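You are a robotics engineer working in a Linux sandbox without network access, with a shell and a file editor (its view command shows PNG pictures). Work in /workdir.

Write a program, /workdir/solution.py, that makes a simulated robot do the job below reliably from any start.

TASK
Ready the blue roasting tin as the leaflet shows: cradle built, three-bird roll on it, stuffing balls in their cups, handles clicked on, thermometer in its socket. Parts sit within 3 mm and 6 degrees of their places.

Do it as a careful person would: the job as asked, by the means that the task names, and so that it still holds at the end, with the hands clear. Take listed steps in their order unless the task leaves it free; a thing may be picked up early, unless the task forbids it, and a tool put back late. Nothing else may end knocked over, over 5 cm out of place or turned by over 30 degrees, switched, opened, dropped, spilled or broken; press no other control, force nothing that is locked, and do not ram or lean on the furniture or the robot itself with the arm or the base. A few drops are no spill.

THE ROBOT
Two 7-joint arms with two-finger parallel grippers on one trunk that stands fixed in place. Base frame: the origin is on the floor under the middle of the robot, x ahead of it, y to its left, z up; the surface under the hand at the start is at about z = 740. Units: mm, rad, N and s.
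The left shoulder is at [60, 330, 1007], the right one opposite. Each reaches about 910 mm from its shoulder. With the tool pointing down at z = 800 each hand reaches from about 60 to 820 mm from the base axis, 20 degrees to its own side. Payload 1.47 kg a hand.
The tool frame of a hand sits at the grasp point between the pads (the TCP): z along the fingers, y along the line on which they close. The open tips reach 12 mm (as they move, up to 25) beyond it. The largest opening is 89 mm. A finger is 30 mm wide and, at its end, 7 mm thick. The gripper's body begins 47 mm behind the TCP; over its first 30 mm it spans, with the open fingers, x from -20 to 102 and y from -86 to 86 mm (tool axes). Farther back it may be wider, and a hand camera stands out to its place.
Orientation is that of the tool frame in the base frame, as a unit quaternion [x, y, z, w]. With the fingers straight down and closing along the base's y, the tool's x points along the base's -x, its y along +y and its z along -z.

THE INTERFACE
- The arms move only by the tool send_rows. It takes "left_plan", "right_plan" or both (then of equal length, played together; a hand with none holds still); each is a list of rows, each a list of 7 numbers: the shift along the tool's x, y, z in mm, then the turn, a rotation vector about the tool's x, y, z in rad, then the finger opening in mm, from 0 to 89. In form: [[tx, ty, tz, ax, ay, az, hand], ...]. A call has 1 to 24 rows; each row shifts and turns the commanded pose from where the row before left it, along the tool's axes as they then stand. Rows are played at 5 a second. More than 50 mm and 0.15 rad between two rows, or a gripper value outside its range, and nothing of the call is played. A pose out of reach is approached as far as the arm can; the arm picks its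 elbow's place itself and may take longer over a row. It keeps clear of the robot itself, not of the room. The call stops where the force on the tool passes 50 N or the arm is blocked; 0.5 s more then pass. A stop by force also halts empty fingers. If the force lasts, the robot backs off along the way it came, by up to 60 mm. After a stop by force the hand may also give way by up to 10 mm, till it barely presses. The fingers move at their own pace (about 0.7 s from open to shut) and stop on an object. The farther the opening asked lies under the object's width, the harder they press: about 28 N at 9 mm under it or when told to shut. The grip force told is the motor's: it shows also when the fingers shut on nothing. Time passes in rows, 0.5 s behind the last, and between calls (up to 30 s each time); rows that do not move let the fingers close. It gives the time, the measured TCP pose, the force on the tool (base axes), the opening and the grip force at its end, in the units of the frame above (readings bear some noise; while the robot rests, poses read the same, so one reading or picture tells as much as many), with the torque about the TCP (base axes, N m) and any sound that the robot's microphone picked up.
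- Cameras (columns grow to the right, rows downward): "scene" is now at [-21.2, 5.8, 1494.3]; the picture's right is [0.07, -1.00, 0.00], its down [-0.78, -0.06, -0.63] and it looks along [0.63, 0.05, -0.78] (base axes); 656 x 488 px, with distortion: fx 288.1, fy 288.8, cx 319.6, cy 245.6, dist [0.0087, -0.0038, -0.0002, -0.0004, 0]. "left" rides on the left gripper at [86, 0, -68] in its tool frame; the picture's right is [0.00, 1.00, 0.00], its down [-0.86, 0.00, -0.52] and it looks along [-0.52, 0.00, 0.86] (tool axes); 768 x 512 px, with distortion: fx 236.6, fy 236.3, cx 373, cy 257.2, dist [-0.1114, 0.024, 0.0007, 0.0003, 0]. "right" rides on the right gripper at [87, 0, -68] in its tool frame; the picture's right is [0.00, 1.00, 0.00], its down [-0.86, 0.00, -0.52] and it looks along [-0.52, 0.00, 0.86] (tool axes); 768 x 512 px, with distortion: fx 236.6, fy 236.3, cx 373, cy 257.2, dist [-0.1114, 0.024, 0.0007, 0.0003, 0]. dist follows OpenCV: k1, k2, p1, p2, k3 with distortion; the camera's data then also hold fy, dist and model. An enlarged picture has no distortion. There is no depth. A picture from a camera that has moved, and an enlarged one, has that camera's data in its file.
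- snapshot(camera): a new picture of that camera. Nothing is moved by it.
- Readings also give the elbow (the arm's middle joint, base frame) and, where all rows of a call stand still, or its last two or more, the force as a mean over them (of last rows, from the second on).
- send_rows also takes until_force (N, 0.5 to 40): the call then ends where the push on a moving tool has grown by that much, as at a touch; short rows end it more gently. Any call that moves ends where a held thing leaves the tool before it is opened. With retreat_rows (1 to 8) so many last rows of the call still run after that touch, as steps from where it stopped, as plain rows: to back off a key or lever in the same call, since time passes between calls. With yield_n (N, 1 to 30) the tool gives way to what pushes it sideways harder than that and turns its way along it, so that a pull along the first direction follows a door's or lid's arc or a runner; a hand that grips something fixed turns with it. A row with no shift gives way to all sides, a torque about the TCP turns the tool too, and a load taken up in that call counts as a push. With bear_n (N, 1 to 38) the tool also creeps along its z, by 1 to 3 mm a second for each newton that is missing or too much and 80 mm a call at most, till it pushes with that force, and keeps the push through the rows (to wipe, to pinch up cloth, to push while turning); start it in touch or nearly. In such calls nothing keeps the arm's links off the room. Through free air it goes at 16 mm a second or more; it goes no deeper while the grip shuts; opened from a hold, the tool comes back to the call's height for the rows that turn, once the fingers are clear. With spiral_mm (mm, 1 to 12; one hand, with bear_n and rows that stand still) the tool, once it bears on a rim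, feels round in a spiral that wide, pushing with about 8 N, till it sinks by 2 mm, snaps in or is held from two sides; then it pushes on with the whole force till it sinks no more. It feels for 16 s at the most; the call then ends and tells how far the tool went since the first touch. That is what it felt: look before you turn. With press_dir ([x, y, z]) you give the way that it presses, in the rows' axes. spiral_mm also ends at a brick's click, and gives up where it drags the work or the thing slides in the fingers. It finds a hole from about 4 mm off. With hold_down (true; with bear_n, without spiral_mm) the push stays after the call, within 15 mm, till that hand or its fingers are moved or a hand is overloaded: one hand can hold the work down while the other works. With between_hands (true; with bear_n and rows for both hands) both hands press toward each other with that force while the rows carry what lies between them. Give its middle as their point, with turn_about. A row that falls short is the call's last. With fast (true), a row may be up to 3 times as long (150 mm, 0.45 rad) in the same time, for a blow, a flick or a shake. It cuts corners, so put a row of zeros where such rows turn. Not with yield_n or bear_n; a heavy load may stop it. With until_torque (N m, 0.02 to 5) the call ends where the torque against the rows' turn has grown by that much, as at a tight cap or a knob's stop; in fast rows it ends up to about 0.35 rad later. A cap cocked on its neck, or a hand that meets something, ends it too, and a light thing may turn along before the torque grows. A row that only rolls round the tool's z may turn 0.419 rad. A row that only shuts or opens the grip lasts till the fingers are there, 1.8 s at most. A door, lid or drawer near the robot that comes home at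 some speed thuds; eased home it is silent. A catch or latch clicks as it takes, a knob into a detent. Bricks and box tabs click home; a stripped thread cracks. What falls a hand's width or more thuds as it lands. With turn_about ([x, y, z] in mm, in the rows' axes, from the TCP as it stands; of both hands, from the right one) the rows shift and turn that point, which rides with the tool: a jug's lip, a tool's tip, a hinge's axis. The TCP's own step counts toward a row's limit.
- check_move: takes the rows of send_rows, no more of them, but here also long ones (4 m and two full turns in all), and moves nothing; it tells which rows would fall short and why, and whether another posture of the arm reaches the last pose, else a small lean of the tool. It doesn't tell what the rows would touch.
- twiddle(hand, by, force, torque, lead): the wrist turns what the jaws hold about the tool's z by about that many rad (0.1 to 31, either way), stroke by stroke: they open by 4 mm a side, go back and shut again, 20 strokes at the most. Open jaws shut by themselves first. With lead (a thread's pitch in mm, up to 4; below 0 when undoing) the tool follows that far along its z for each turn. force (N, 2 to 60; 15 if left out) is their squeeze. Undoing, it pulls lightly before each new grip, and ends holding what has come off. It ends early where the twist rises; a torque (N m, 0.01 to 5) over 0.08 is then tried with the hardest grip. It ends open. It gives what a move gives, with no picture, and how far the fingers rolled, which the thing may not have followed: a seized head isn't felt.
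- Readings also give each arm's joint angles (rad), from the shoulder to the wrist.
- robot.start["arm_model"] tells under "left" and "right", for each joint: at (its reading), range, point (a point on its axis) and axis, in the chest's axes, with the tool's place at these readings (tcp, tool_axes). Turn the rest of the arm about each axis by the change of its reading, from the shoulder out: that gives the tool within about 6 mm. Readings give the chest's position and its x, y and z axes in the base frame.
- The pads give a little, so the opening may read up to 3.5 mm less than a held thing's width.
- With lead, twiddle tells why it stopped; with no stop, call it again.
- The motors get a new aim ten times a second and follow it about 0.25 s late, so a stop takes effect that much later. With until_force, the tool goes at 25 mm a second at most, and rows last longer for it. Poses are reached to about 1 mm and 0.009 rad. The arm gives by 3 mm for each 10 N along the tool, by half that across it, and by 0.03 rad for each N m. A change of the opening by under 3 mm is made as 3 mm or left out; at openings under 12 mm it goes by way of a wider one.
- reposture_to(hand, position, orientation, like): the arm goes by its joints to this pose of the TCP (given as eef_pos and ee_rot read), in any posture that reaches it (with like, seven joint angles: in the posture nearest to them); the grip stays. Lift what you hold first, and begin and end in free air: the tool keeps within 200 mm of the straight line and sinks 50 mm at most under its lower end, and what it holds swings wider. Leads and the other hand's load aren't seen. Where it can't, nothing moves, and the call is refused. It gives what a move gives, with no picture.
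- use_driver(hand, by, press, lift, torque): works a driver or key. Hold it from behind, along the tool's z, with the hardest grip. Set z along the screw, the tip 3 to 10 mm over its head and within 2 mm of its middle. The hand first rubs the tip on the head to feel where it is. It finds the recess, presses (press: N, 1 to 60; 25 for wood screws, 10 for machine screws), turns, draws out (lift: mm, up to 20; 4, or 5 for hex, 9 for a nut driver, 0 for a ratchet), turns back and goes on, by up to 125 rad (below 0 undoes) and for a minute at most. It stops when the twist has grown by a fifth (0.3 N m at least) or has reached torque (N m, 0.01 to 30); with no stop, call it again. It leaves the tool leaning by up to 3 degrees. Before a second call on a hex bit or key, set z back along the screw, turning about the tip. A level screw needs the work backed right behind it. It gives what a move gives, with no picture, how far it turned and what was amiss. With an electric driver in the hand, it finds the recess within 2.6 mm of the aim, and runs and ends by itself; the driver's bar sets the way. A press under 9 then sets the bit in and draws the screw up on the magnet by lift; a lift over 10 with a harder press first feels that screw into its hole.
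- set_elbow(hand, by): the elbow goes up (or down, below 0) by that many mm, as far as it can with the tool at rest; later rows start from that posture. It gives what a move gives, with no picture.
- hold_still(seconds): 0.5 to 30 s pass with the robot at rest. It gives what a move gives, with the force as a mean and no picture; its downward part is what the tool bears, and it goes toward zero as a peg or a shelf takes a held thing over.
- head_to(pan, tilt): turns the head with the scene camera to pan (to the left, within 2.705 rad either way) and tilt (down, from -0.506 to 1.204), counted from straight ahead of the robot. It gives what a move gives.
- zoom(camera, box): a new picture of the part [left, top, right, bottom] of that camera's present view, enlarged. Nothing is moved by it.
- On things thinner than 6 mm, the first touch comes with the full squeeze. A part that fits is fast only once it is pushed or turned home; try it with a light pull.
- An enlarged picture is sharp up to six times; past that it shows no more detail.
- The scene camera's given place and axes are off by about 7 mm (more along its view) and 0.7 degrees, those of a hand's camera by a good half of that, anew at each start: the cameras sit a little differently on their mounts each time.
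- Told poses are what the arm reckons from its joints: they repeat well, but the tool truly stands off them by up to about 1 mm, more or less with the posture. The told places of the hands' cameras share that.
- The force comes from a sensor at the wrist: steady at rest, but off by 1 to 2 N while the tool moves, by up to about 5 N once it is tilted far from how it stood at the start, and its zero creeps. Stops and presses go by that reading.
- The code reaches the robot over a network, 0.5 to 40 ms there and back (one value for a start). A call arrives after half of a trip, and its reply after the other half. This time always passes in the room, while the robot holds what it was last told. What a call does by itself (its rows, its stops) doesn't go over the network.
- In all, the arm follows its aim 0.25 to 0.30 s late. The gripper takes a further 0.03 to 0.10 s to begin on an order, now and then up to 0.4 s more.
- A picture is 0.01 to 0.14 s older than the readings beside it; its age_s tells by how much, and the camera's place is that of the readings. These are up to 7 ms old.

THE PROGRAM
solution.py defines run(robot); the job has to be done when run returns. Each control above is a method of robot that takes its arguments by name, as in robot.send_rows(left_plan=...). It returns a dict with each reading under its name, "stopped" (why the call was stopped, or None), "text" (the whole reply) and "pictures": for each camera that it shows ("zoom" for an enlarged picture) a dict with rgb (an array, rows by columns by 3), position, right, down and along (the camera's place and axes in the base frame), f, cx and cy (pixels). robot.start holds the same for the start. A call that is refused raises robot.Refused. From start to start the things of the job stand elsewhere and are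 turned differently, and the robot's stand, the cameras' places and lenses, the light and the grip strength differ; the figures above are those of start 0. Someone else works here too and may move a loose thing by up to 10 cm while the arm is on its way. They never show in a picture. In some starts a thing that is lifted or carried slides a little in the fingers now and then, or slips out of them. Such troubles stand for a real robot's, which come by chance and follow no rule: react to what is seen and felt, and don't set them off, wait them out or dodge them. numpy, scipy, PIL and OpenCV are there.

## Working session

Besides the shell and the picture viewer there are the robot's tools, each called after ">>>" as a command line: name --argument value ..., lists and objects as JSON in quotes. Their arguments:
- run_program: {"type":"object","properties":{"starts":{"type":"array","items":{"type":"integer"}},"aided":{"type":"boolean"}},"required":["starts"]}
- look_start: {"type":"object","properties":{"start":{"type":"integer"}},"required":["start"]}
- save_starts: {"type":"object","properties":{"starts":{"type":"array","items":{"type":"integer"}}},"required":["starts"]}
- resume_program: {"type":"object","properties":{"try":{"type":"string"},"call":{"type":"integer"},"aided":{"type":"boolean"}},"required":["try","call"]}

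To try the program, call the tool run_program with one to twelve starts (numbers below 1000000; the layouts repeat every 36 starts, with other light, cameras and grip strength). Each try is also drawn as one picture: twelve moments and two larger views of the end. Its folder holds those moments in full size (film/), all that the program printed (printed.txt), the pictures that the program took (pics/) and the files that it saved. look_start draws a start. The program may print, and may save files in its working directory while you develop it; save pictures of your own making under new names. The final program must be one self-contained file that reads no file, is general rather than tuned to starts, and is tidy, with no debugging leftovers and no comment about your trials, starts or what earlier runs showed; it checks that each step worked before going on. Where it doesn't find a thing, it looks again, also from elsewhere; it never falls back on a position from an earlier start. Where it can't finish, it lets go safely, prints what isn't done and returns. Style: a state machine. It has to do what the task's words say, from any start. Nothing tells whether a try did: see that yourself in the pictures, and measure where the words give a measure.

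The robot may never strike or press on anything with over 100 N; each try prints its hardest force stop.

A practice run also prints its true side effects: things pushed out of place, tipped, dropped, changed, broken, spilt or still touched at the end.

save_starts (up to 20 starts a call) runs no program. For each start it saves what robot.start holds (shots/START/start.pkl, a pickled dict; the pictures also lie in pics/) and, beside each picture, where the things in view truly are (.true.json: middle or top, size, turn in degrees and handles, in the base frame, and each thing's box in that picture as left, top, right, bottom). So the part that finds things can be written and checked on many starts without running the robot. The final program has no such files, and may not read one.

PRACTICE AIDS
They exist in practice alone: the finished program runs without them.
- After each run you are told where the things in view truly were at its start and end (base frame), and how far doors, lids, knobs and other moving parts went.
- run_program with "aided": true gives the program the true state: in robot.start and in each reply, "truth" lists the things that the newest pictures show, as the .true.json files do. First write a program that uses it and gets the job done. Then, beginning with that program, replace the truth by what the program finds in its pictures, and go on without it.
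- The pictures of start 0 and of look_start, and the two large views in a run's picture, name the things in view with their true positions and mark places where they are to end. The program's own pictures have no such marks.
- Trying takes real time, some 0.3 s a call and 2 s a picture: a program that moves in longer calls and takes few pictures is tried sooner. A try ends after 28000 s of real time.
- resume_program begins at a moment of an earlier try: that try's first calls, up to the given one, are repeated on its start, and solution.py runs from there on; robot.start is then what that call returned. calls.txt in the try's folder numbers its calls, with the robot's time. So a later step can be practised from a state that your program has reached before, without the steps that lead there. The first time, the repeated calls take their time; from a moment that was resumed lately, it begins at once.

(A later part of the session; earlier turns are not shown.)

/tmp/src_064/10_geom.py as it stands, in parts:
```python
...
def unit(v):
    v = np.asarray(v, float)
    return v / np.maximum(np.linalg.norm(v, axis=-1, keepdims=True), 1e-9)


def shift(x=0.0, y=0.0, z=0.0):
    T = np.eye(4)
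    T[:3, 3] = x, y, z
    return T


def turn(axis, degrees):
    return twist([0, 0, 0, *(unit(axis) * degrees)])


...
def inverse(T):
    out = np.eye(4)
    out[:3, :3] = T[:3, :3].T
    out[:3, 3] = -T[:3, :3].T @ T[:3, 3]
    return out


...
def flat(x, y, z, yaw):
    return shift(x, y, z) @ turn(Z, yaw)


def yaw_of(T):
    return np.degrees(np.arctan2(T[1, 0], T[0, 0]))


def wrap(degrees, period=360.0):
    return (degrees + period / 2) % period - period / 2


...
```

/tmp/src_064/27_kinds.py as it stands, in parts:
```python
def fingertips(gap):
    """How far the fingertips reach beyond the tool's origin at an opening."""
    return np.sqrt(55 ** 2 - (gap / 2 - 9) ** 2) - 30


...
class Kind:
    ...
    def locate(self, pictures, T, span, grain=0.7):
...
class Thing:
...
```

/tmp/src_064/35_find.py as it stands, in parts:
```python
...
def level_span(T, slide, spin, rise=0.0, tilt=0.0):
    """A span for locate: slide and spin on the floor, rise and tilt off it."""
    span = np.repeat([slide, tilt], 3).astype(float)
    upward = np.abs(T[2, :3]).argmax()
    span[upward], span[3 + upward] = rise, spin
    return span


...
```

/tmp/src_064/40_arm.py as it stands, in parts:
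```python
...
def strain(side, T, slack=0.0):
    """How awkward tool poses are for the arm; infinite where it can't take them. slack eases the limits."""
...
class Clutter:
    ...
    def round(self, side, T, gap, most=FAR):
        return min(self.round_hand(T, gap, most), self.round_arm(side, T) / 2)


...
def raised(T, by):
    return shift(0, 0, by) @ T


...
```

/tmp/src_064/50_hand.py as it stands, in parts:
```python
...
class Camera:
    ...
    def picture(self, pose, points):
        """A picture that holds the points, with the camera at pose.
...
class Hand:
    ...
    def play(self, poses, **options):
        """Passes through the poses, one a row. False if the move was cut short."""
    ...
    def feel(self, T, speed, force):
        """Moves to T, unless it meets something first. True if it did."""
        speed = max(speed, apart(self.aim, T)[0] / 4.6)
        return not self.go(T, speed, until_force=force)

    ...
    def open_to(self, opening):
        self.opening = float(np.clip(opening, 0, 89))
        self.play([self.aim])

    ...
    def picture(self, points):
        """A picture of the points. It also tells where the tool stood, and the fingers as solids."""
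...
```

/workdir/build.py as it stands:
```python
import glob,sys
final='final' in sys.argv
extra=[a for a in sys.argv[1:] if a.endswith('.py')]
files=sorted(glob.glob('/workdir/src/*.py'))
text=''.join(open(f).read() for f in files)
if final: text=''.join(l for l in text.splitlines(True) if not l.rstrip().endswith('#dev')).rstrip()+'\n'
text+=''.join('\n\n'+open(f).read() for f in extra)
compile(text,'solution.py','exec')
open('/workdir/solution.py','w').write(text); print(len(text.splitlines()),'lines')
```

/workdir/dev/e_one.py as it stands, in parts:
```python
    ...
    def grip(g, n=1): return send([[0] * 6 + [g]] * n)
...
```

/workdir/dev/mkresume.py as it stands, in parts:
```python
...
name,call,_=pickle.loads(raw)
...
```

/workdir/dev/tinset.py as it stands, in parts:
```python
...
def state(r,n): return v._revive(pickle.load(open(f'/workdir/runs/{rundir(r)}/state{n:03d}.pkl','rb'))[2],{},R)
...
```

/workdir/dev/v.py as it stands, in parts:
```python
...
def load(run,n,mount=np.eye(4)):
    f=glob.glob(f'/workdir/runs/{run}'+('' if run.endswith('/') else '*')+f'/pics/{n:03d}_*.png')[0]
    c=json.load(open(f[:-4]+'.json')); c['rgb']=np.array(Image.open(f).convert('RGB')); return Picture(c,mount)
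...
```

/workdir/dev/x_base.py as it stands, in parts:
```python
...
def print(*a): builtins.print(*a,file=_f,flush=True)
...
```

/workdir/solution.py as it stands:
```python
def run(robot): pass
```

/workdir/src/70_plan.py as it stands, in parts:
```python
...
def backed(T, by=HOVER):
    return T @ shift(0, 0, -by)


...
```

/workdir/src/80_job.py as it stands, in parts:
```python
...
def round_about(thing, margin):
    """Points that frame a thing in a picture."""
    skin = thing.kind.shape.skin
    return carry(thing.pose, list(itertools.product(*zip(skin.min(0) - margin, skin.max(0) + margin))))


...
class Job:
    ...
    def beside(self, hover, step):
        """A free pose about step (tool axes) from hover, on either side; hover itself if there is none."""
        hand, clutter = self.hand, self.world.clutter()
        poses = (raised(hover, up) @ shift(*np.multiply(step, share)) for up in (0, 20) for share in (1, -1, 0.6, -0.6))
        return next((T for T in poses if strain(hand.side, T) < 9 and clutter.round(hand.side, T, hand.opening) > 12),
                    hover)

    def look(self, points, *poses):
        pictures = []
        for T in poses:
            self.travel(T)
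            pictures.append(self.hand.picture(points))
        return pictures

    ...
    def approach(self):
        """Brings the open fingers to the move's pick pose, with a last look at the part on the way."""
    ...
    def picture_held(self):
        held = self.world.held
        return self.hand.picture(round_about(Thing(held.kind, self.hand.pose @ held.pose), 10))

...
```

```bash
cd /workdir && python3 - <<'EOF'
import pickle,glob
def show(r):
    d=glob.glob(f'runs/{r}*/grip.pkl')[0]; g=pickle.load(open(d,'rb')); print('##',d)
    return g
g=show('046')
for v in dict.fromkeys(a for a,_ in g):
    print('%-8s'%v,' '.join(('X' if any(r[4] for r in x) else '')+'%.0f/%.0f'%(x[-1][1],x[-1][2]) for a,x in g if a==v)[:200])
for r in ('032_start0','032_start3','032_start7','033_start14','033_start17','033_start39','033_start43','033_start5','033_start7','036_start14','036_start5','036_start7'):
    g=show(r)
    print(''.join('X' if max(q[2] for q in x[1:])>8 or min(q[2] for q in x[1:])<3 else '.' for a,x in g))
EOF
cat dev/e_var.py | head -50; cat dev/x_roll2.py | head -30; cat dev/mkresume.py
```

```text
## runs/046_start14/grip.pkl
deep     46/5 46/3 46/3 46/3 46/2 46/2 44/2 46/3 46/2 46/3 46/3 44/3
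dx13     X46/4 46/3 46/2 46/2 46/3 X46/2 44/3 46/3 44/4 45/2 46/2 46/3
pitch20  X47/5 46/3 46/3 43/3 46/2 X47/5 45/2 44/3 46/3 44/2 43/3 46/3
roll11   X45/8 X47/4 46/3 X48/6 46/2 X44/3 44/5 43/4 46/2 46/3 X46/2 46/2
yaw4     46/3 44/4 46/4 X46/0 X46/5 46/4 44/4 X46/4 46/4 46/4 46/3 46/4
roll-11  46/3 46/4 X45/3 46/4 X45/4 46/3 44/3 44/4 X46/9 45/3 X47/3 45/3
dy+      43/4 X46/2 46/2 46/2 44/3 44/3 X47/6 46/3 43/3 46/2 46/2 46/2
dy-      X46/3 46/4 46/3 46/4 44/3 46/3 44/3 46/3 44/4 44/3 46/3 46/3
yield    46/3 46/3 46/3 44/3 46/2 44/3 46/3 46/2 45/3 44/3 46/3 46/2
shallow  46/3 46/3 46/3 46/3 46/3 46/3 46/2 46/3 46/3 46/2 46/2 46/3
base     46/2 46/2 46/2 46/2 46/3 46/2 46/3 46/3 46/3 46/2 45/2 46/2
## runs/032_start0/grip.pkl
.XX.XX.XX.XX.XX.XX.XX.XX.XX.XX.XX.XX.XX.XX.XX.XX.XX.XX.XX.XX.XX.XX.XX.XX.XX.XX.XX.XX.XX.XX.XX.XX.XX.XX.XX.XX.XX.XX.XX.XX.XX.XX.XX.XX.XX.XX.XX.XX.XX.XX
## runs/032_start3/grip.pkl
.XX.XX.XX.XX.XX.XX.XX.XX.XX.XX.XX.XX.XX.XX.XX.XX.XX.XX.XX.XX.XX.XX.XX.XX.XX.XX.XX.XX.XX.XX.XX.XX.XX.XX.XX.XX.XX.XX.XX.XX.XX.XX.XX.XX.XX.XX.XX.XX.XX.XX
## runs/032_start7/grip.pkl
.XXXXXXXXXXXXXXXXXXXXXXXXXXXXXXXXXXXXXXXXX.XXXXX.XXXXXXXXXXXXXXXXX.XXXXXXXX.XXXXXXXXXXXXXXXXX.XXXXXXXXXXXXXXXXXXXX.XXXXXXXXXXXXXXXXX.XX.XXXXXXXXXXXXXX
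## runs/033_start14/grip.pkl
..XXX..XX.X.X.X.X.XXX.XXX.X..X...XXX.XXXXXX.XX.XXXXXXXXX..XXXXXXXX.XXXX.X.XX.XXXX..XXXXXXXX.X.XXXXXXXX.XXX.XXXX.XXXXX.XXXXXXXXX.XXX.XXXX.XXXX.XXXXXXXX
## runs/033_start17/grip.pkl
......................................................................................................................................................
## runs/033_start39/grip.pkl
......................................................................................................................................................
## runs/033_start43/grip.pkl
....XX.XXXXXXXX.XXXXX.XXXXXXXXX..XX.XXXXXXXXX.XXXXXXXXXXXXXXX.XXX..X.XXXXXXXX.XXXXXXXX.XXXXXXXX.XXXXX.XXXXXX.XXX.XX.XXXXXXXXXX.XXXX.XXXXX.XXXXXXXX.XXX
## runs/033_start5/grip.pkl
.....XXX.XXXXXXXXXXXX.XXXX.XXX.XXXXX.XXXXXXXXXXX.X.XXXXXXX.XXX.XXX.XXXXXXXXX.XXXXXXXXX...XXXXXXXXXXXXXXXXX.XXXX.XXXXXXXXXXXXXXXXXXXXXXXXX.XXX.XXXXXXXX
## runs/033_start7/grip.pkl
.XX.X..XXXXX.XX.XXXXX.XXXX..XXXXXXX..XXXX.X.X.XXXXX.XXX.XXXXXXXXX.XXXXX.XXXXXXXXXXXXXX.XXXXX.XXX.XXXXXXXXXXXXXXXXXXXXXXXXXXXXXXXXXXXXXXX.XXXX.XXXXXXXX
## runs/036_start14/grip.pkl
XX.XX..X..XXX...X..........XXXXXXX.....XX.X....XXX
## runs/036_start5/grip.pkl
..................................................
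## runs/036_start7/grip.pkl
.....................X...XX.......................
import pickle
def run(robot):
    name = min(("left", "right"), key=lambda n: robot.start[n + "_eef_pos"][2])
    last = [robot.start]
    def pose():
        T = shift(*last[0][name + "_eef_pos"]); T[:3, :3] = Rotation.from_quat(last[0][name + "_ee_rot"]).as_matrix(); return T
    base = pose(); aim = [base]
    def send(rows, **kw):
        r = robot.send_rows(**{name + "_plan": rows}, **kw)
        rec = (round(r["t"] - last[0]["t"], 1), r[name + "_finger_gap"], r[name + "_gripper_force"], r[name + "_ft_force"], bool(r["stopped"]))
        last[0] = r
        if r["stopped"] or kw: aim[0] = pose()
        return rec
    def go(T, g, n=3):
        s = untwist(inverse(aim[0]) @ T) / n; aim[0] = T
        return send([[*s[:3].tolist(), *np.radians(s[3:]).tolist(), g]] * n)
    def about(T): return shift(0, 0, 14) @ T @ shift(0, 0, -14)
    V = {"base": np.eye(4), "dx13": shift(13), "dy+": shift(0, 1.2), "dy-": shift(0, -1.2), "deep": shift(0, 0, 8), "shallow": shift(0, 0, -4),
         "yaw4": turn(Z, 4), "pitch20": about(turn(Y, 20)), "roll11": about(turn(X, 11)), "roll-11": about(turn(X, -11)), "yield": np.eye(4)}
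    out = []
    for k in range(N):
        v = NAMES[k % len(NAMES)]
        go(base @ V[v], 72.0, 4)
        kw = dict(yield_n=1) if v == "yield" else {}
        x = [send([[0] * 6 + [G]], **kw), send([[0] * 6 + [G]] * 3, **kw)]
        send([[0] * 6 + [72.0]])
        out.append((v, x))
        pickle.dump(out, open("grip.pkl", "wb"))
    go(base @ shift(0, 0, -40), 72.0)
def experiment(job, state):
    for _ in range(2): state = getattr(job, state.name.lower())()
    h = job.hand
    job.approach()
    def step(o):
        h.open_to(o); return "%.1f>%.1f/%.1f%s" % (o, h.gap, h.squeeze, "!" if h.stopped else "")
    for k in range(6):
        out = [step(o) for o in (57, 53.5, 49.5, 46, 46)]
        h.go(raised(h.aim, 30), 60); out.append("up %.1f/%.1f Fz %.1f%s" % (h.gap, h.squeeze, h.force[2], "!" if h.stopped else ""))
        h.go(job.move.pick, 30); out.append(step(70))
        print(" ".join(out))
    h.go(raised(h.aim, 70))
import sys,glob,pickle,base64,zlib,subprocess
# mkresume.py RUN STATE [extra.py ...] : builds solution.py that resumes from that checkpoint
d=sorted(glob.glob(f'/workdir/runs/{sys.argv[1]}*'))[0]
raw=open(f'{d}/state{int(sys.argv[2]):03d}.pkl','rb').read()
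name,call,_=pickle.loads(raw)
open('/workdir/dev/x_resume.py','w').write(f'''
import base64, zlib
def revived(robot):
    name, call, plain = pickle.loads(zlib.decompress(base64.b64decode({base64.b64encode(zlib.compress(raw))!r})))
    job = _revive(plain, {{}}, robot)
    _CALLS[2] = call
    for h in job.hands: h.note(robot.start) if h.name + "_eef_pos" in robot.start else None
    _CALLS[0] = 0
    fresh = Job.__new__(Job)
    for k, v in getattr(Job, "_defaults", {{}}).items():
        if not hasattr(job, k): setattr(job, k, v)
    return job, State[name]
def run(robot):
    job, state = revived(robot)
    if "experiment" in globals(): return experiment(job, state)
    job.run(state)
''')
subprocess.run(['python3','/workdir/build.py','/workdir/dev/x_resume.py',*sys.argv[3:]])
print('try',d.split('/')[-1],'call',call,'state',name)
```

```bash
cd /workdir && grep -n "fit squashed" -B1 runs/064_start71/log.txt | grep zoom | head -8; grep -n "fit squashed" -B1 runs/060_start35/log.txt | grep zoom | head -12; python3 dev/fits.py 064_start71 760 2 91x 92x
```

```text
768-    zoom 92 [128, 107, 677, 474]
876-    zoom 104 [78, 80, 711, 502]
923-    zoom 108 [81, 83, 709, 502]
929-    zoom 109 [81, 83, 709, 502]
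944-    zoom 111 [109, 103, 682, 485]
957-    zoom 113 [118, 108, 672, 478]
1044-    zoom 119 [78, 83, 706, 502]
1050-    zoom 120 [78, 83, 706, 502]
959-    zoom 111 [108, 119, 632, 469]
965-    zoom 112 [108, 119, 632, 469]
979-    zoom 114 [108, 119, 632, 469]
1040-    zoom 120 [108, 121, 632, 471]
1046-    zoom 121 [108, 121, 632, 471]
1058-    zoom 123 [108, 121, 632, 471]
1125-    zoom 129 [95, 91, 647, 459]
1131-    zoom 130 [95, 91, 647, 459]
1144-    zoom 131 [115, 110, 627, 452]
1155-    zoom 132 [113, 111, 629, 455]
1218-    zoom 136 [88, 85, 654, 463]
1224-    zoom 137 [88, 85, 654, 463]
```

View /workdir/m1.png

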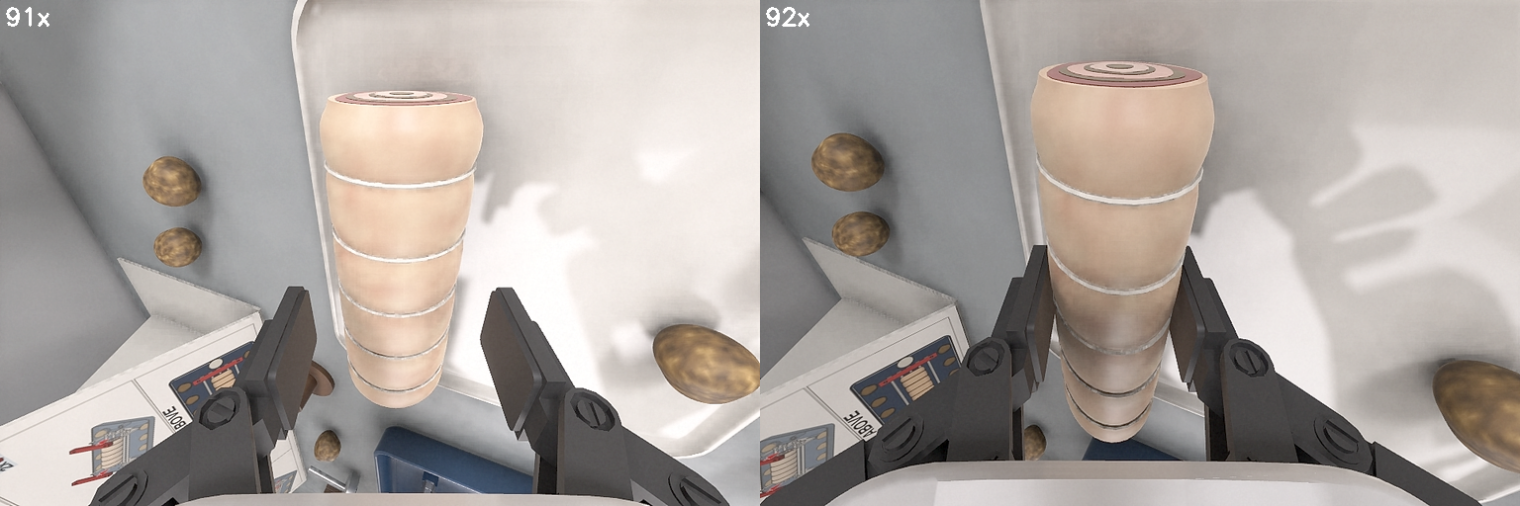

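```bash
cd /workdir && n=$(grep -n "^move right roll" runs/064_start49/log.txt | head -1| cut -d: -f1); sed -n "$((n-3)),$((n))p" runs/064_start49/log.txt | cut -c1-200; grep -n checkpoint runs/064_start49/log.txt | awk -F: -v n=$n '$1<n' | tail -2
cat > dev/e_spin.py <<'EOF'
def experiment(job, state):
    while state.name != "GRASP": state = getattr(job, state.name.lower())()
    h, move = job.hand, job.move
    job.approach()
    base = move.pick
    centre = inverse(move.grip.pose)[:3, 3]
    def tilted(a, up=0): return raised(base @ shift(*centre) @ turn(X, a) @ shift(*-centre), up)
    def rd(): return "%.1f/%.1f%s" % (h.gap, h.squeeze, "!" if h.stopped else "")
    for k in range(NSPIN):
        out = ["spin %d:" % (k * STEP)]
        for rep in range(2):
            h.open_to(GAP); out.append(rd())
            h.play([h.aim]); out.append(rd())
            if rep == 0: h.open_to(70); out.append("|")
        h.picture(round_about(Thing(ROLL, h.pose @ inverse(move.grip.pose)), 10))
        h.go(raised(base, 12), 60); out.append("up " + rd() + " Fz %.1f" % h.force[2])
        h.go(tilted(STEP, 12)); out.append("tilt " + rd())
        h.feel(tilted(STEP, -2), 5, 3); out.append("down " + rd())
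        h.open_to(70)
        h.go(base)
        print(" ".join(out))
    h.go(raised(h.aim, 70))
NSPIN, STEP, GAP = 14, 10, 45.5
EOF
```

```text
placed rod [ 0.01 -0.78  0.    0.    0.   -0.4 ]
== CHOOSE
checkpoint 33 call 256
move right roll (628.3 -240.4 786.0 yaw 89.7 z 0.000 -0.000 -1.000) -> (564.6 59.6 817.1 yaw 89.7 z 0.000 -0.000 -1.000) True
718:checkpoint 32 call 251
747:checkpoint 33 call 256
```

```bash
cd /workdir && python3 dev/mkresume.py 064_start49 33 dev/e_spin.py
```

```text
2562 lines
try 064_start49 call 256 state CHOOSE
```

>>> resume_program --try "064_start49" --call 256

```text
start 49: the program ran to its end; ended at 642 s after 166 calls; force stops 0; side effects: none; picture: runs/067_start49/film.png
truly, at the start (base frame, mm): blue roasting tin middle [565.0, 60.0, 758.0], turned -90.0 degrees; cradle frame middle [458.0, 300.0, 791.0], turned -83.0 degrees; cradle frame middle [463.0, 253.0, 791.0], turned -83.0 degrees; cradle rod middle [616.0, 357.0, 759.0], turned -86.0 degrees; cradle rod middle [648.0, 360.0, 759.0], turned -86.0 degrees; cradle rod middle [680.0, 362.0, 759.0], turned -86.0 degrees; cradle rod middle [712.0, 365.0, 759.0], turned -86.0 degrees; cradle rod middle [744.0, 367.0, 759.0], turned -86.0 degrees; three-bird roll middle [629.0, -240.0, 772.0], turned -90.0 degrees; stuffing ball middle [337.0, 23.0, 755.0], turned -23.0 degrees; stuffing ball middle [331.0, -167.0, 755.0], turned -143.0 degrees; stuffing ball middle [764.0, -179.0, 755.0], turned -116.0 degrees; stuffing ball middle [321.0, -324.0, 755.0], turned -126.0 degrees; stuffing ball middle [513.0, -319.0, 759.0], turned -97.0 degrees; stuffing ball middle [405.0, -7.0, 755.0], turned 62.0 degrees; stuffing ball middle [719.0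, -269.0, 755.0], turned -25.0 degrees
truly, at the end (base frame, mm): blue roasting tin middle [565.0, 60.0, 758.0], turned -90.0 degrees; cradle frame middle [565.0, -35.0, 787.0], turned -90.0 degrees; cradle frame middle [566.0, 155.0, 787.0], turned -90.0 degrees; cradle rod middle [565.0, 62.0, 770.0], turned -90.0 degrees; cradle rod middle [586.0, 60.0, 780.0], turned -90.0 degrees; cradle rod middle [544.0, 59.0, 780.0], turned -90.0 degrees; cradle rod middle [607.0, 60.0, 786.0], turned -90.0 degrees; cradle rod middle [523.0, 60.0, 786.0], turned -90.0 degrees; three-bird roll middle [635.0, -241.0, 772.0], turned -90.0 degrees; stuffing ball middle [337.0, 23.0, 755.0], turned -23.0 degrees; stuffing ball middle [331.0, -167.0, 755.0], turned -143.0 degrees; stuffing ball middle [764.0, -179.0, 755.0], turned -116.0 degrees; stuffing ball middle [321.0, -324.0, 755.0], turned -126.0 degrees; stuffing ball middle [513.0, -319.0, 759.0], turned -97.0 degrees; stuffing ball middle [405.0, -7.0, 755.0], turned 62.0 degrees; stuffing ball middle [719.0, -269.0, 755.0], turned -25.0 degrees
spin 0: 46.9/6.0 46.9/6.1 | 46.9/6.3 46.9/6.1 up 46.9/5.9 Fz -4.1 tilt 46.9/5.2 down 46.9/6.0!
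spin 10: 47.2/6.6 47.2/6.0 | 47.2/5.8 47.2/5.0 up 46.9/4.8 Fz -4.1 tilt 47.2/5.3 down 47.2/5.4!
spin 20: 47.2/5.9 47.2/5.9 | 47.2/6.6 47.2/6.4 up 46.9/5.3 Fz -3.9 tilt 47.2/5.7 down 47.2/5.0!
spin 30: 47.2/5.8 47.2/5.8 | 46.9/6.7 47.2/6.4 up 46.9/4.8 Fz -4.2 tilt 46.9/5.4 down 46.9/5.8!
spin 40: 46.9/6.6 46.9/7.1 | 47.6/5.5 46.9/6.6 up 46.9/4.9 Fz -4.0 tilt 46.9/5.3 down 46.9/5.5!
spin 50: 46.9/6.4 46.9/6.6 | 47.2/5.8 47.2/5.3 up 46.9/5.3 Fz -3.9 tilt 46.9/5.4 down 47.2/5.4!
spin 60: 47.2/5.9 47.2/5.7 | 47.2/5.8 47.2/5.9 up 46.9/4.8 Fz -3.8 tilt 46.9/5.1 down 47.2/5.4!
spin 70: 47.2/7.4 47.2/6.1 | 47.2/5.3 47.2/5.6 up 47.2/5.6 Fz -4.2 tilt 47.2/4.7 down 47.2/4.9!
spin 80: 46.9/6.4 46.9/6.2 | 46.9/6.3 46.9/6.8 up 46.5/6.2 Fz -3.9 tilt 46.5/6.0 down 46.9/6.6!
spin 90: 47.2/6.4 47.2/6.7 | 47.2/5.8 47.2/6.3 up 46.9/4.8 Fz -4.3 tilt 46.9/4.8 down 47.2/5.6!
spin 100: 47.2/5.8 47.2/6.3 | 47.2/5.7 47.2/5.6 up 46.9/4.2 Fz -4.2 tilt 47.2/5.4 down 47.2/5.3!
spin 110: 47.2/6.7 47.2/5.6 | 47.6/5.8 47.2/5.9 up 46.9/5.0 Fz -3.6 tilt 47.2/5.4 down 47.2/4.5!
spin 120: 47.2/6.4 47.2/5.9 | 47.6/6.3 47.2/5.7 up 46.9/5.0 Fz -4.0 tilt 47.2/4.5 down 47.2/5.6!
spin 130: 47.2/5.6 47.2/5.6 | 47.2/5.9 47.2/5.3 up 46.9/5.2 Fz -4.0 tilt 47.2/5.0 down 47.2/4.8!
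```

```bash
cd /workdir && grep -c zoom runs/067_start49/log.txt; python3 dev/fits.py 067_start49 480 4 2x 3x 4x 5x 6x 7x 8x 9x 10x 12x 14x 16x
```

```text
17Traceback (most recent call last):
  File "/workdir/dev/fits.py", line 14, in <module>
    r=sys.argv[1]; F=fits(r); ims=[]
                     ~~~~^^^
  File "/workdir/dev/fits.py", line 7, in fits
    def fits(r): return pickle.load(open(f'/workdir/runs/{rundir(r)}/fits.pkl','rb'))
                                    ~~~~^^^^^^^^^^^^^^^^^^^^^^^^^^^^^^^^^^^^^^^^^^^^
FileNotFoundError: [Errno 2] No such file or directory: '/workdir/runs/067_start49/fits.pkl'
```

View /workdir/m1.png

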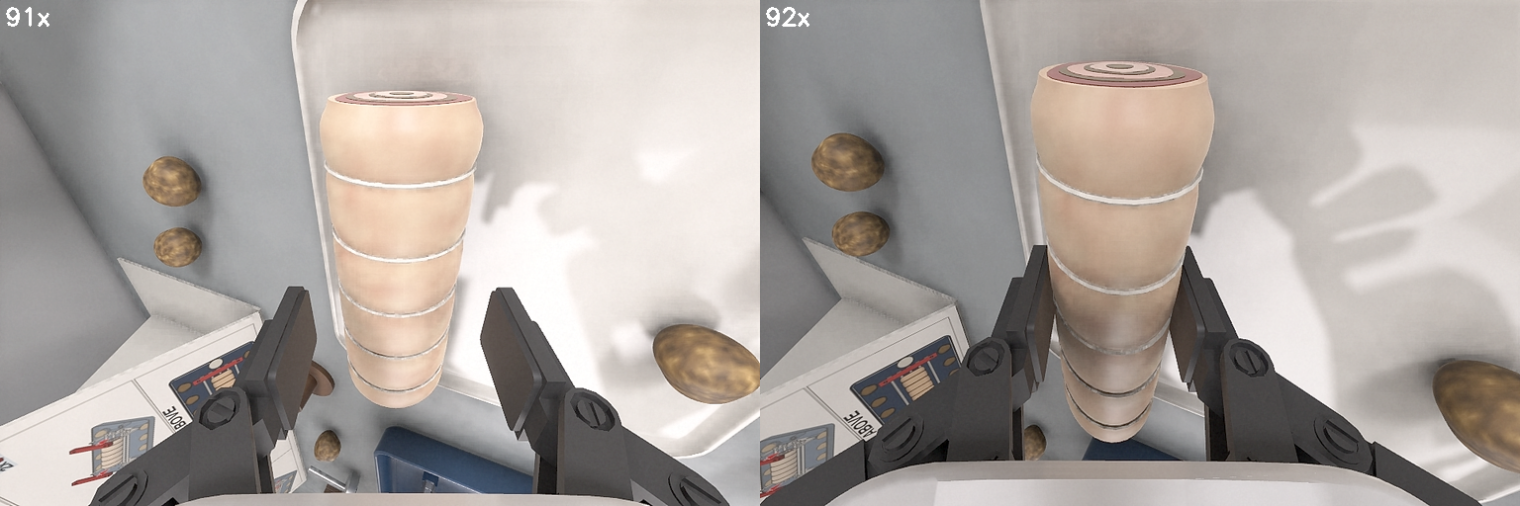

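```bash
cd /workdir && cat > dev/zs.py <<'EOF'
import sys,glob,cv2,numpy as np,os
# zs.py RUN W COLS indices(from the end if negative)
d=sorted(glob.glob(f'/workdir/runs/{sys.argv[1]}*'))[0]
fs=sorted(glob.glob(d+'/pics/*zoom*.png'),key=lambda f:int(os.path.basename(f).split('_')[0]))
W,C=int(sys.argv[2]),int(sys.argv[3]); ims=[]
for a in sys.argv[4:]:
    im=cv2.resize(cv2.imread(fs[int(a)]),(W,W*2//3),interpolation=cv2.INTER_AREA); cv2.putText(im,a,(5,25),0,0.8,(255,255,255),2); ims.append(im)
while len(ims)%C: ims.append(np.zeros_like(ims[0]))
cv2.imwrite('/workdir/m1.png',np.vstack([np.hstack(ims[i:i+C]) for i in range(0,len(ims),C)])); print(len(fs))
EOF
python3 dev/zs.py 067_start49 480 4 -15 -14 -13 -12 -11 -10 -9 -8 -7 -5 -3 -1
```

```text
18
```

View /workdir/m1.png

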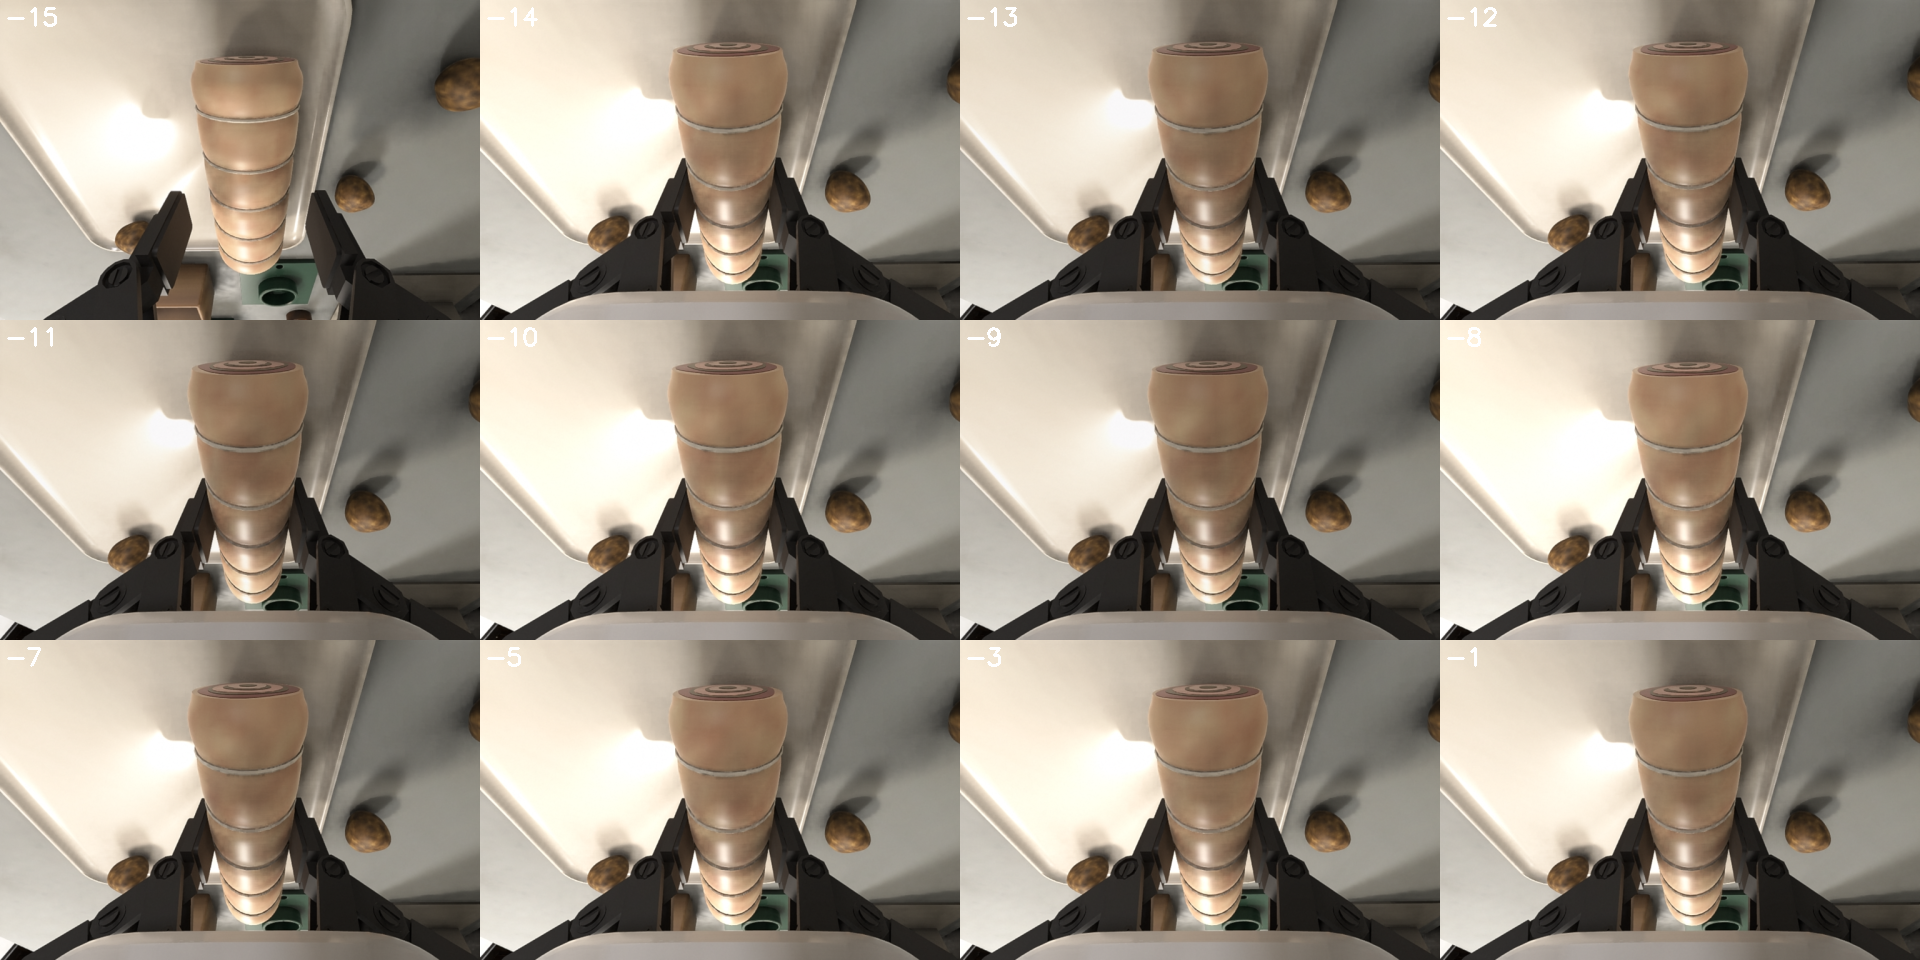

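```bash
cd /workdir && n=$(grep -n "^move left roll" runs/064_start71/log.txt | head -1| cut -d: -f1); grep -n checkpoint runs/064_start71/log.txt | awk -F: -v n=$n '$1<n' | tail -1
cat > dev/e_depth.py <<'EOF'
def experiment(job, state):
    while state.name != "GRASP": state = getattr(job, state.name.lower())()
    h, move, world = job.hand, job.move, job.world
    thing = move.thing
    turn0 = move.pick[:3, :3].copy()
    def rd(): return "%.1f/%.1f%s" % (h.gap, h.squeeze, "!" if h.stopped else "")
    def inhand(pose):
        world.held = Thing(ROLL, pose)
        p = job.picture_held()
        T, proof = ROLL.squashed.locate([p], p.tool @ pose, [4, 2, 8, 0, 4, 1])
        world.held = None
        return inverse(p.tool) @ T
    for depth, gap in TRIALS:
        h.opening = 70.5
        pose = shift(*thing.pose[:3, 3]); pose[:3, :3] = turn0
        hover = backed(pose @ shift(0, 0, depth - fingertips(55.5)))
        pictures = job.look(round_about(thing, 22), job.beside(hover, (0, 45, 0)), hover)
        T = world.fit(pictures, thing, level_span(thing.pose, 14, 6, 3, 1))
        if T is None: print("lost"); break
        thing.pose = T
        pose = shift(*T[:3, 3]); pose[:3, :3] = turn0
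        pose = shift(*T[:3, 3]) @ turn(Z, wrap(2 * (yaw_of(T) - yaw_of(pose))) / 2) @ shift(*-T[:3, 3]) @ pose
        pick = pose @ shift(0, 0, depth - fingertips(55.5))
        h.go(backed(pick, 32)); h.feel(pick, 15, 4)
        out = ["depth %d:" % depth]
        F0 = h.force
        h.open_to(gap); out.append(rd()); h.play([h.aim]); out.append(rd() + " F " + str((h.force - F0).round(1)))
        planned = inverse(h.pose) @ pose @ turn(X, 180)
        a = inhand(planned); out.append("reach %.1f" % (fingertips(h.gap) - a[2, 3]))
        low = h.aim
        ok = h.go(raised(low, 50), 60); out.append("up " + rd())
        if ok and h.squeeze > 1:
            b = inhand(a); out.append("reach %.1f" % (fingertips(h.gap) - b[2, 3]))
            h.go(raised(low, 60), 60); h.go(raised(low, 20), 60); out.append(rd())
            b = inhand(a); out.append("reach %.1f" % (fingertips(h.gap) - b[2, 3]))
            h.feel(raised(low, -2), 10, 3)
        print(" ".join(out))
        if not ok: break
        h.open_to(66); h.go(backed(h.aim, 60))
    h.go(raised(h.aim, 70))
EOF
echo 'TRIALS = [(13, 45)] * 4 + [(10, 45)] * 4 + [(8, 45)] * 6' > dev/x_t.py
python3 dev/mkresume.py 064_start71 32 dev/e_depth.py dev/x_t.py
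```

```text
743:checkpoint 32 call 261
2582 lines
try 064_start71 call 261 state CHOOSE
```

>>> resume_program --try "064_start71" --call 261

```text
start 71: the program ran to its end; ended at 531 s after 67 calls; force stops 0; side effects: roast roll is still touched; picture: runs/068_start71/film.png
truly, at the start (base frame, mm): blue roasting tin middle [543.0, 227.0, 758.0], turned -175.0 degrees; cradle frame middle [524.0, 448.0, 791.0], turned -89.0 degrees; cradle frame middle [525.0, 400.0, 791.0], turned -89.0 degrees; cradle rod middle [662.0, 523.0, 759.0], turned -99.0 degrees; cradle rod middle [693.0, 518.0, 759.0], turned -99.0 degrees; cradle rod middle [725.0, 514.0, 759.0], turned -99.0 degrees; cradle rod middle [757.0, 509.0, 759.0], turned -99.0 degrees; cradle rod middle [788.0, 504.0, 759.0], turned -99.0 degrees; three-bird roll middle [694.0, -85.0, 772.0], turned -86.0 degrees; stuffing ball middle [558.0, -70.0, 759.0], turned -156.0 degrees; stuffing ball middle [368.0, 32.0, 755.0], turned -89.0 degrees; stuffing ball middle [882.0, -36.0, 755.0], turned -38.0 degrees; stuffing ball middle [540.0, -140.0, 759.0], turned -171.0 degrees; stuffing ball middle [764.0, 225.0, 755.0], turned -93.0 degrees; stuffing ball middle [401.0, -186.0, 755.0], turned -66.0 degrees; stuffing ball middle [859.0, -95.0, 755.0], turned -29.0 degrees
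truly, at the end (base frame, mm): blue roasting tin middle [543.0, 227.0, 758.0], turned -175.0 degrees; cradle frame middle [449.0, 218.0, 787.0], turned -175.0 degrees; cradle frame middle [638.0, 237.0, 787.0], turned -175.0 degrees; cradle rod middle [542.0, 227.0, 770.0], turned -174.0 degrees; cradle rod middle [545.0, 206.0, 780.0], turned -175.0 degrees; cradle rod middle [541.0, 248.0, 780.0], turned -175.0 degrees; cradle rod middle [547.0, 186.0, 786.0], turned -174.0 degrees; cradle rod middle [539.0, 269.0, 786.0], turned -174.0 degrees; three-bird roll middle [695.0, -82.0, 866.0], turned -86.0 degrees; stuffing ball middle [558.0, -70.0, 759.0], turned -156.0 degrees; stuffing ball middle [368.0, 32.0, 755.0], turned -89.0 degrees; stuffing ball middle [882.0, -36.0, 755.0], turned -38.0 degrees; stuffing ball middle [540.0, -140.0, 759.0], turned -171.0 degrees; stuffing ball middle [764.0, 225.0, 755.0], turned -93.0 degrees; stuffing ball middle [401.0, -186.0, 755.0], turned -66.0 degrees; stuffing ball middle [859.0, -95.0, 755.0], turned -29.0 degrees
depth 13: 47.6/8.0 46.8/7.7 F [-0.6  0.2  2.1] reach 11.1 up 46.8/4.4 reach 3.3 46.8/5.0 reach 3.3
depth 13: 46.8/6.4 46.8/6.4 F [ 0.3 -2.2  1.5] reach 12.3 up 46.4/5.1 reach 11.2 46.4/4.7 reach 11.1
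depth 13: 46.8/7.1 46.8/7.2 F [-0.7  0.6  1.9] reach 11.1 up 46.0/6.3 reach 10.3 46.0/5.6 reach 10.4
depth 13: 46.4/7.8 46.4/7.3 F [-0.4  0.1  2.1] reach 11.3 up 44.9/8.0!
```

```bash
cd /workdir && tail -22 runs/068_start71/log.txt | grep -v "^play" | sed 's/ q \[[^]]*\]//; s/ e \[[^]]*\]//' | cut -c1-260
cat > dev/e_depth.py <<'EOF'
def experiment(job, state):
    world = job.world
    thing = next(t for t in world.loose if t.kind is ROLL)
    def inhand(pose):
        world.held = Thing(ROLL, pose)
        p = job.picture_held()
        T, proof = ROLL.squashed.locate([p], p.tool @ pose, [4, 2, 9, 0, 4, 1])
        world.held = None
        return inverse(p.tool) @ T
    for name, tilt, pitch, depth, gap in TRIALS:
        h = next(x for x in job.hands if x.name == name); job.use(h)
        def rd(): return "%.1f/%.1f%s" % (h.gap, h.squeeze, "!" if h.stopped else "")
        def poses(T):
            c = [flat(*T[:3, 3], yaw_of(T) + k) @ turn(X, 180 + s * tilt) @ turn(Y, s2 * pitch) @ shift(0, 0, depth - fingertips(55.5)) for k in (0, 180) for s in (1, -1) for s2 in (1, -1)]
            return min(c, key=lambda P: strain(h.side, P) + strain(h.side, backed(P)) + strain(h.side, raised(P, 60)))
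        h.opening = 70.5
        hover = backed(poses(thing.pose))
        pictures = job.look(round_about(thing, 22), job.beside(hover, (0, 45, 0)), hover)
        T = world.fit(pictures, thing, level_span(thing.pose, 14, 6, 3, 1), level_span(thing.pose, 30, 12, 3, 1))
        if T is None: print("lost"); break
        thing.pose = T
        pick = poses(T)
        h.go(backed(pick, 32)); h.feel(pick, 15, 4)
        out = ["%s tilt %d pitch %d depth %d gap %.1f:" % (name[0], tilt, pitch, depth, gap)]
        F0 = h.force
        h.open_to(gap); out.append(rd()); h.play([h.aim]); out.append(rd() + " F " + str((h.force - F0).round(1)))
        planned = inverse(h.pose) @ pick @ shift(0, 0, fingertips(55.5) - depth) @ turn(Y, 0)
        R = np.eye(4); ax = inverse(h.pose)[:3, :3] @ T[:3, 0]; R[:3, 0] = ax; R[:3, 2] = unit(np.cross(ax, Y)); R[:3, 1] = np.cross(R[:3, 2], ax); R[:3, 3] = planned[:3, 3]
        a = inhand(R); out.append("reach %.1f" % (fingertips(h.gap) - a[2, 3]))
        low = h.aim
        ok = h.go(raised(low, 50), 60); out.append("up " + rd())
        if not ok: h.play([h.aim]); out.append(rd())
        if h.squeeze > 1:
            b = inhand(a); out.append("reach %.1f" % (fingertips(h.gap) - b[2, 3]))
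            h.go(raised(low, 60), 60); out.append(rd()); h.go(raised(low, 20), 60); out.append(rd())
            b = inhand(a); out.append("reach %.1f" % (fingertips(h.gap) - b[2, 3]))
            h.feel(raised(low, -2), 10, 3)
        print(" ".join(out))
        h.open_to(66); h.go(backed(h.aim, 60))
    h.go(raised(h.aim, 70))
EOF
echo 'TRIALS = [("right", 0, 0, 12, 45)] * 10 + [("right", 20, 0, 12, 45)] * 8' > dev/x_t.py
python3 dev/mkresume.py 064_start71 32 dev/e_depth.py dev/x_t.py
```

```text
    l t 515.5 [672.03 -86.85 839.68] F [ 0.1 -0.5 -0.1] M [0.11 0.02 0.02] gap 65.9 0.0  
    l t 517.4 [625.62 -89.75 830.88] F [ 0.3 -0.5 -0.1] M [0.11 0.05 0.04] gap 69.8 0.1  
    zoom 17 [2, 58, 539, 415]
    l t 519.2 [667.72 -87.65 846.08] F [ 0.3 -0.8  0. ] M [0.11 0.06 0.06] gap 69.8 0.1  
    zoom 18 [97, 64, 624, 415]
  fit roll (695.0 -84.3 772.2 yaw 94.6 z 0.001 -0.022 1.000) moved [ 0.39 -0.23 -0.02 -0.   -0.17  0.19] proof 0.68
    l t 521.4 [681.03 -85.35 809.88] F [ 0.4 -0.8  0.2] M [0.12 0.07 0.05] gap 69.8 0.1  
    l t 524.2 [691.53 -83.55 780.08] F [ 0.2 -0.6  0.1] M [0.11 0.04 0.04] gap 69.8 0.1  
    l t 526.1 [691.83 -84.65 780.98] F [-0.4 -0.4  2.2] M [0.15 0.03 0.07] gap 46.4 7.8  
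    l t 526.8 [691.83 -84.65 780.88] F [-0.2 -0.5  2.2] M [0.15 0.01 0.06] gap 46.4 7.3  
    zoom 19 [127, 113, 681, 483]
    l t 528.8 [691.13 -83.15 806.68] F [ 0.1 -0.5 -4.1] M [0.08 0.03 0.02] gap 44.9 8.0 stopped in row 4 (left hand): the held thing left the tool; the commanded pose is now the measured one 
    l t 530.8 [691.13 -82.95 877.68] F [ 0.  -0.7 -3.9] M [0.11 0.04 0.03] gap 44.9 7.6  
2582 lines
try 064_start71 call 261 state CHOOSE
```

>>> resume_program --try "064_start71" --call 261

```text
start 71: the program ran to its end; ended at 853 s after 307 calls; force stops 0; side effects: roast roll broken; picture: runs/069_start71/film.png
truly, at the start (base frame, mm): blue roasting tin middle [543.0, 227.0, 758.0], turned -175.0 degrees; cradle frame middle [524.0, 448.0, 791.0], turned -89.0 degrees; cradle frame middle [525.0, 400.0, 791.0], turned -89.0 degrees; cradle rod middle [662.0, 523.0, 759.0], turned -99.0 degrees; cradle rod middle [693.0, 518.0, 759.0], turned -99.0 degrees; cradle rod middle [725.0, 514.0, 759.0], turned -99.0 degrees; cradle rod middle [757.0, 509.0, 759.0], turned -99.0 degrees; cradle rod middle [788.0, 504.0, 759.0], turned -99.0 degrees; three-bird roll middle [694.0, -85.0, 772.0], turned -86.0 degrees; stuffing ball middle [558.0, -70.0, 759.0], turned -156.0 degrees; stuffing ball middle [368.0, 32.0, 755.0], turned -89.0 degrees; stuffing ball middle [882.0, -36.0, 755.0], turned -38.0 degrees; stuffing ball middle [540.0, -140.0, 759.0], turned -171.0 degrees; stuffing ball middle [764.0, 225.0, 755.0], turned -93.0 degrees; stuffing ball middle [401.0, -186.0, 755.0], turned -66.0 degrees; stuffing ball middle [859.0, -95.0, 755.0], turned -29.0 degrees
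truly, at the end (base frame, mm): blue roasting tin middle [543.0, 227.0, 758.0], turned -175.0 degrees; cradle frame middle [449.0, 218.0, 787.0], turned -175.0 degrees; cradle frame middle [638.0, 237.0, 787.0], turned -175.0 degrees; cradle rod middle [542.0, 227.0, 770.0], turned -174.0 degrees; cradle rod middle [545.0, 206.0, 780.0], turned -175.0 degrees; cradle rod middle [541.0, 248.0, 780.0], turned -175.0 degrees; cradle rod middle [547.0, 186.0, 786.0], turned -174.0 degrees; cradle rod middle [539.0, 269.0, 786.0], turned -174.0 degrees; three-bird roll middle [735.0, -86.0, 771.0], turned -88.0 degrees; stuffing ball middle [599.0, -74.0, 759.0], turned -27.0 degrees; stuffing ball middle [368.0, 32.0, 755.0], turned -89.0 degrees; stuffing ball middle [882.0, -36.0, 755.0], turned -38.0 degrees; stuffing ball middle [545.0, -138.0, 759.0], turned -171.0 degrees; stuffing ball middle [764.0, 225.0, 755.0], turned -93.0 degrees; stuffing ball middle [401.0, -186.0, 755.0], turned -66.0 degrees; stuffing ball middle [859.0, -95.0, 755.0], turned -29.0 degrees
r tilt 0 pitch 0 depth 12 gap 45.0: 46.8/6.5 46.8/6.9 F [2.3 1.  2. ] reach 12.4 up 46.4/5.6 reach 11.7 46.4/5.8 46.4/5.5 reach 12.2
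r tilt 0 pitch 0 depth 12 gap 45.0: 46.0/4.2 46.0/6.3 F [0.5 0.2 0.5] reach 13.2 up 46.8/4.5 reach 13.2 46.8/4.9 46.4/4.7 reach 13.2
r tilt 0 pitch 0 depth 12 gap 45.0: 46.8/5.1 46.8/6.3 F [0.3 0.2 2.5] reach 12.4 up 46.4/4.7 reach 12.3 46.4/5.0 46.4/5.5 reach 12.4
r tilt 0 pitch 0 depth 12 gap 45.0: 45.6/1.7 45.6/5.8 F [-0.4 -0.1  3. ] reach 12.9 up 44.9/0.1! 44.9/0.0
r tilt 0 pitch 0 depth 12 gap 45.0: 46.8/6.2 46.8/6.4 F [0.2 0.1 2.7] reach 12.7 up 46.4/5.5 reach 12.7 46.4/5.3 46.4/4.5 reach 11.1
r tilt 0 pitch 0 depth 12 gap 45.0: 46.0/3.3 46.4/5.9 F [0.5 0.1 0.8] reach 14.5 up 46.0/4.8 reach 18.3 46.0/4.9 46.0/5.4 reach 18.3
r tilt 0 pitch 0 depth 12 gap 45.0: 47.2/5.7 46.8/6.8 F [0.3 0.  2.5] reach 13.4 up 46.0/4.9 reach 12.6 46.0/5.1 46.4/4.9 reach 12.6
r tilt 0 pitch 0 depth 12 gap 45.0: 46.4/5.7 46.4/6.0 F [0.  0.2 2.6] reach 13.5 up 46.0/4.8 reach 13.3 46.0/4.6 46.0/4.6 reach 13.3
r tilt 0 pitch 0 depth 12 gap 45.0: 46.8/5.8 46.8/5.9 F [0.2 0.1 2.5] reach 13.2 up 46.0/3.5 reach 12.9 46.4/4.7 46.4/5.1 reach 12.9
r tilt 0 pitch 0 depth 12 gap 45.0: 46.8/6.0 46.8/5.4 F [-0.5  0.2  2.9] reach 13.4 up 46.4/4.7 reach 13.4 46.4/4.3 46.4/4.9 reach 13.4
r tilt 20 pitch 0 depth 12 gap 45.0: 46.8/7.2 46.8/6.9 F [-1.2  1.9  2. ] reach 12.1 up 46.4/6.0 reach 12.1 46.4/6.7 46.4/6.9 reach 12.0
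r tilt 20 pitch 0 depth 12 gap 45.0: 46.4/7.2 46.4/6.7 F [-0.7 -0.6  2.4] reach 13.7 up 46.0/6.2 reach 13.5 46.0/6.8 46.0/6.4 reach 13.5
r tilt 20 pitch 0 depth 12 gap 45.0: 46.8/5.7 46.8/5.9 F [-2.3 -0.1  2.8] reach 12.4 up 46.8/5.9 reach 12.3 46.8/5.8 46.8/6.0 reach 12.2
r tilt 20 pitch 0 depth 12 gap 45.0: 46.8/5.9 46.8/6.2 F [-0.5 -0.4  2. ] reach 13.9 up 46.8/5.5 reach 13.9 46.8/5.8 46.8/6.2 reach 13.9
r tilt 20 pitch 0 depth 12 gap 45.0: 46.8/6.5 46.8/6.0 F [-1.9 -1.   2.7] reach 13.8 up 46.8/5.4 reach 13.7 46.8/5.8 46.8/5.6 reach 13.8
r tilt 20 pitch 0 depth 12 gap 45.0: 46.8/6.1 46.8/6.2 F [-1.6 -0.6  2.5] reach 13.3 up 46.8/5.3 reach 11.4 46.8/5.4 46.8/5.6 reach 11.4
r tilt 20 pitch 0 depth 12 gap 45.0: 46.8/5.5 46.8/5.7 F [-2.3 -0.9  2.5] reach 12.3 up 46.8/5.5 reach 12.0 46.8/5.6 46.8/6.0 reach 12.1
r tilt 20 pitch 0 depth 12 gap 45.0: 46.8/6.6 46.8/6.0 F [-1.6 -0.7  2.4] reach 12.2 up 46.8/5.8 reach 11.8 46.8/5.8 46.8/5.0 reach 11.8
```

```bash
cd /workdir && cat > dev/e_yield.py <<'EOF'
def experiment(job, state):
    while state.name != "GRASP": state = getattr(job, state.name.lower())()
    h, move = job.hand, job.move
    job.approach()
    def rd(): return "%.1f/%.1f%s" % (h.gap, h.squeeze, "!" if h.stopped else "")
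    for gap in GAPS:
        out = ["gap %.1f:" % gap]
        for g in (gap, 46):
            h.open_to(g); out.append(rd())
            for _ in range(3): h.play([h.aim]); out.append(rd())
            h.open_to(66); out.append("|")
        print(" ".join(out), _CALLS[0] + _CALLS[2])
    h.go(raised(h.aim, 70))
GAPS = 46, 45, 44, 43, 42, 41, 40
EOF
python3 dev/mkresume.py 064_start49 33 dev/e_yield.py
```

```text
2553 lines
try 064_start49 call 256 state CHOOSE
```

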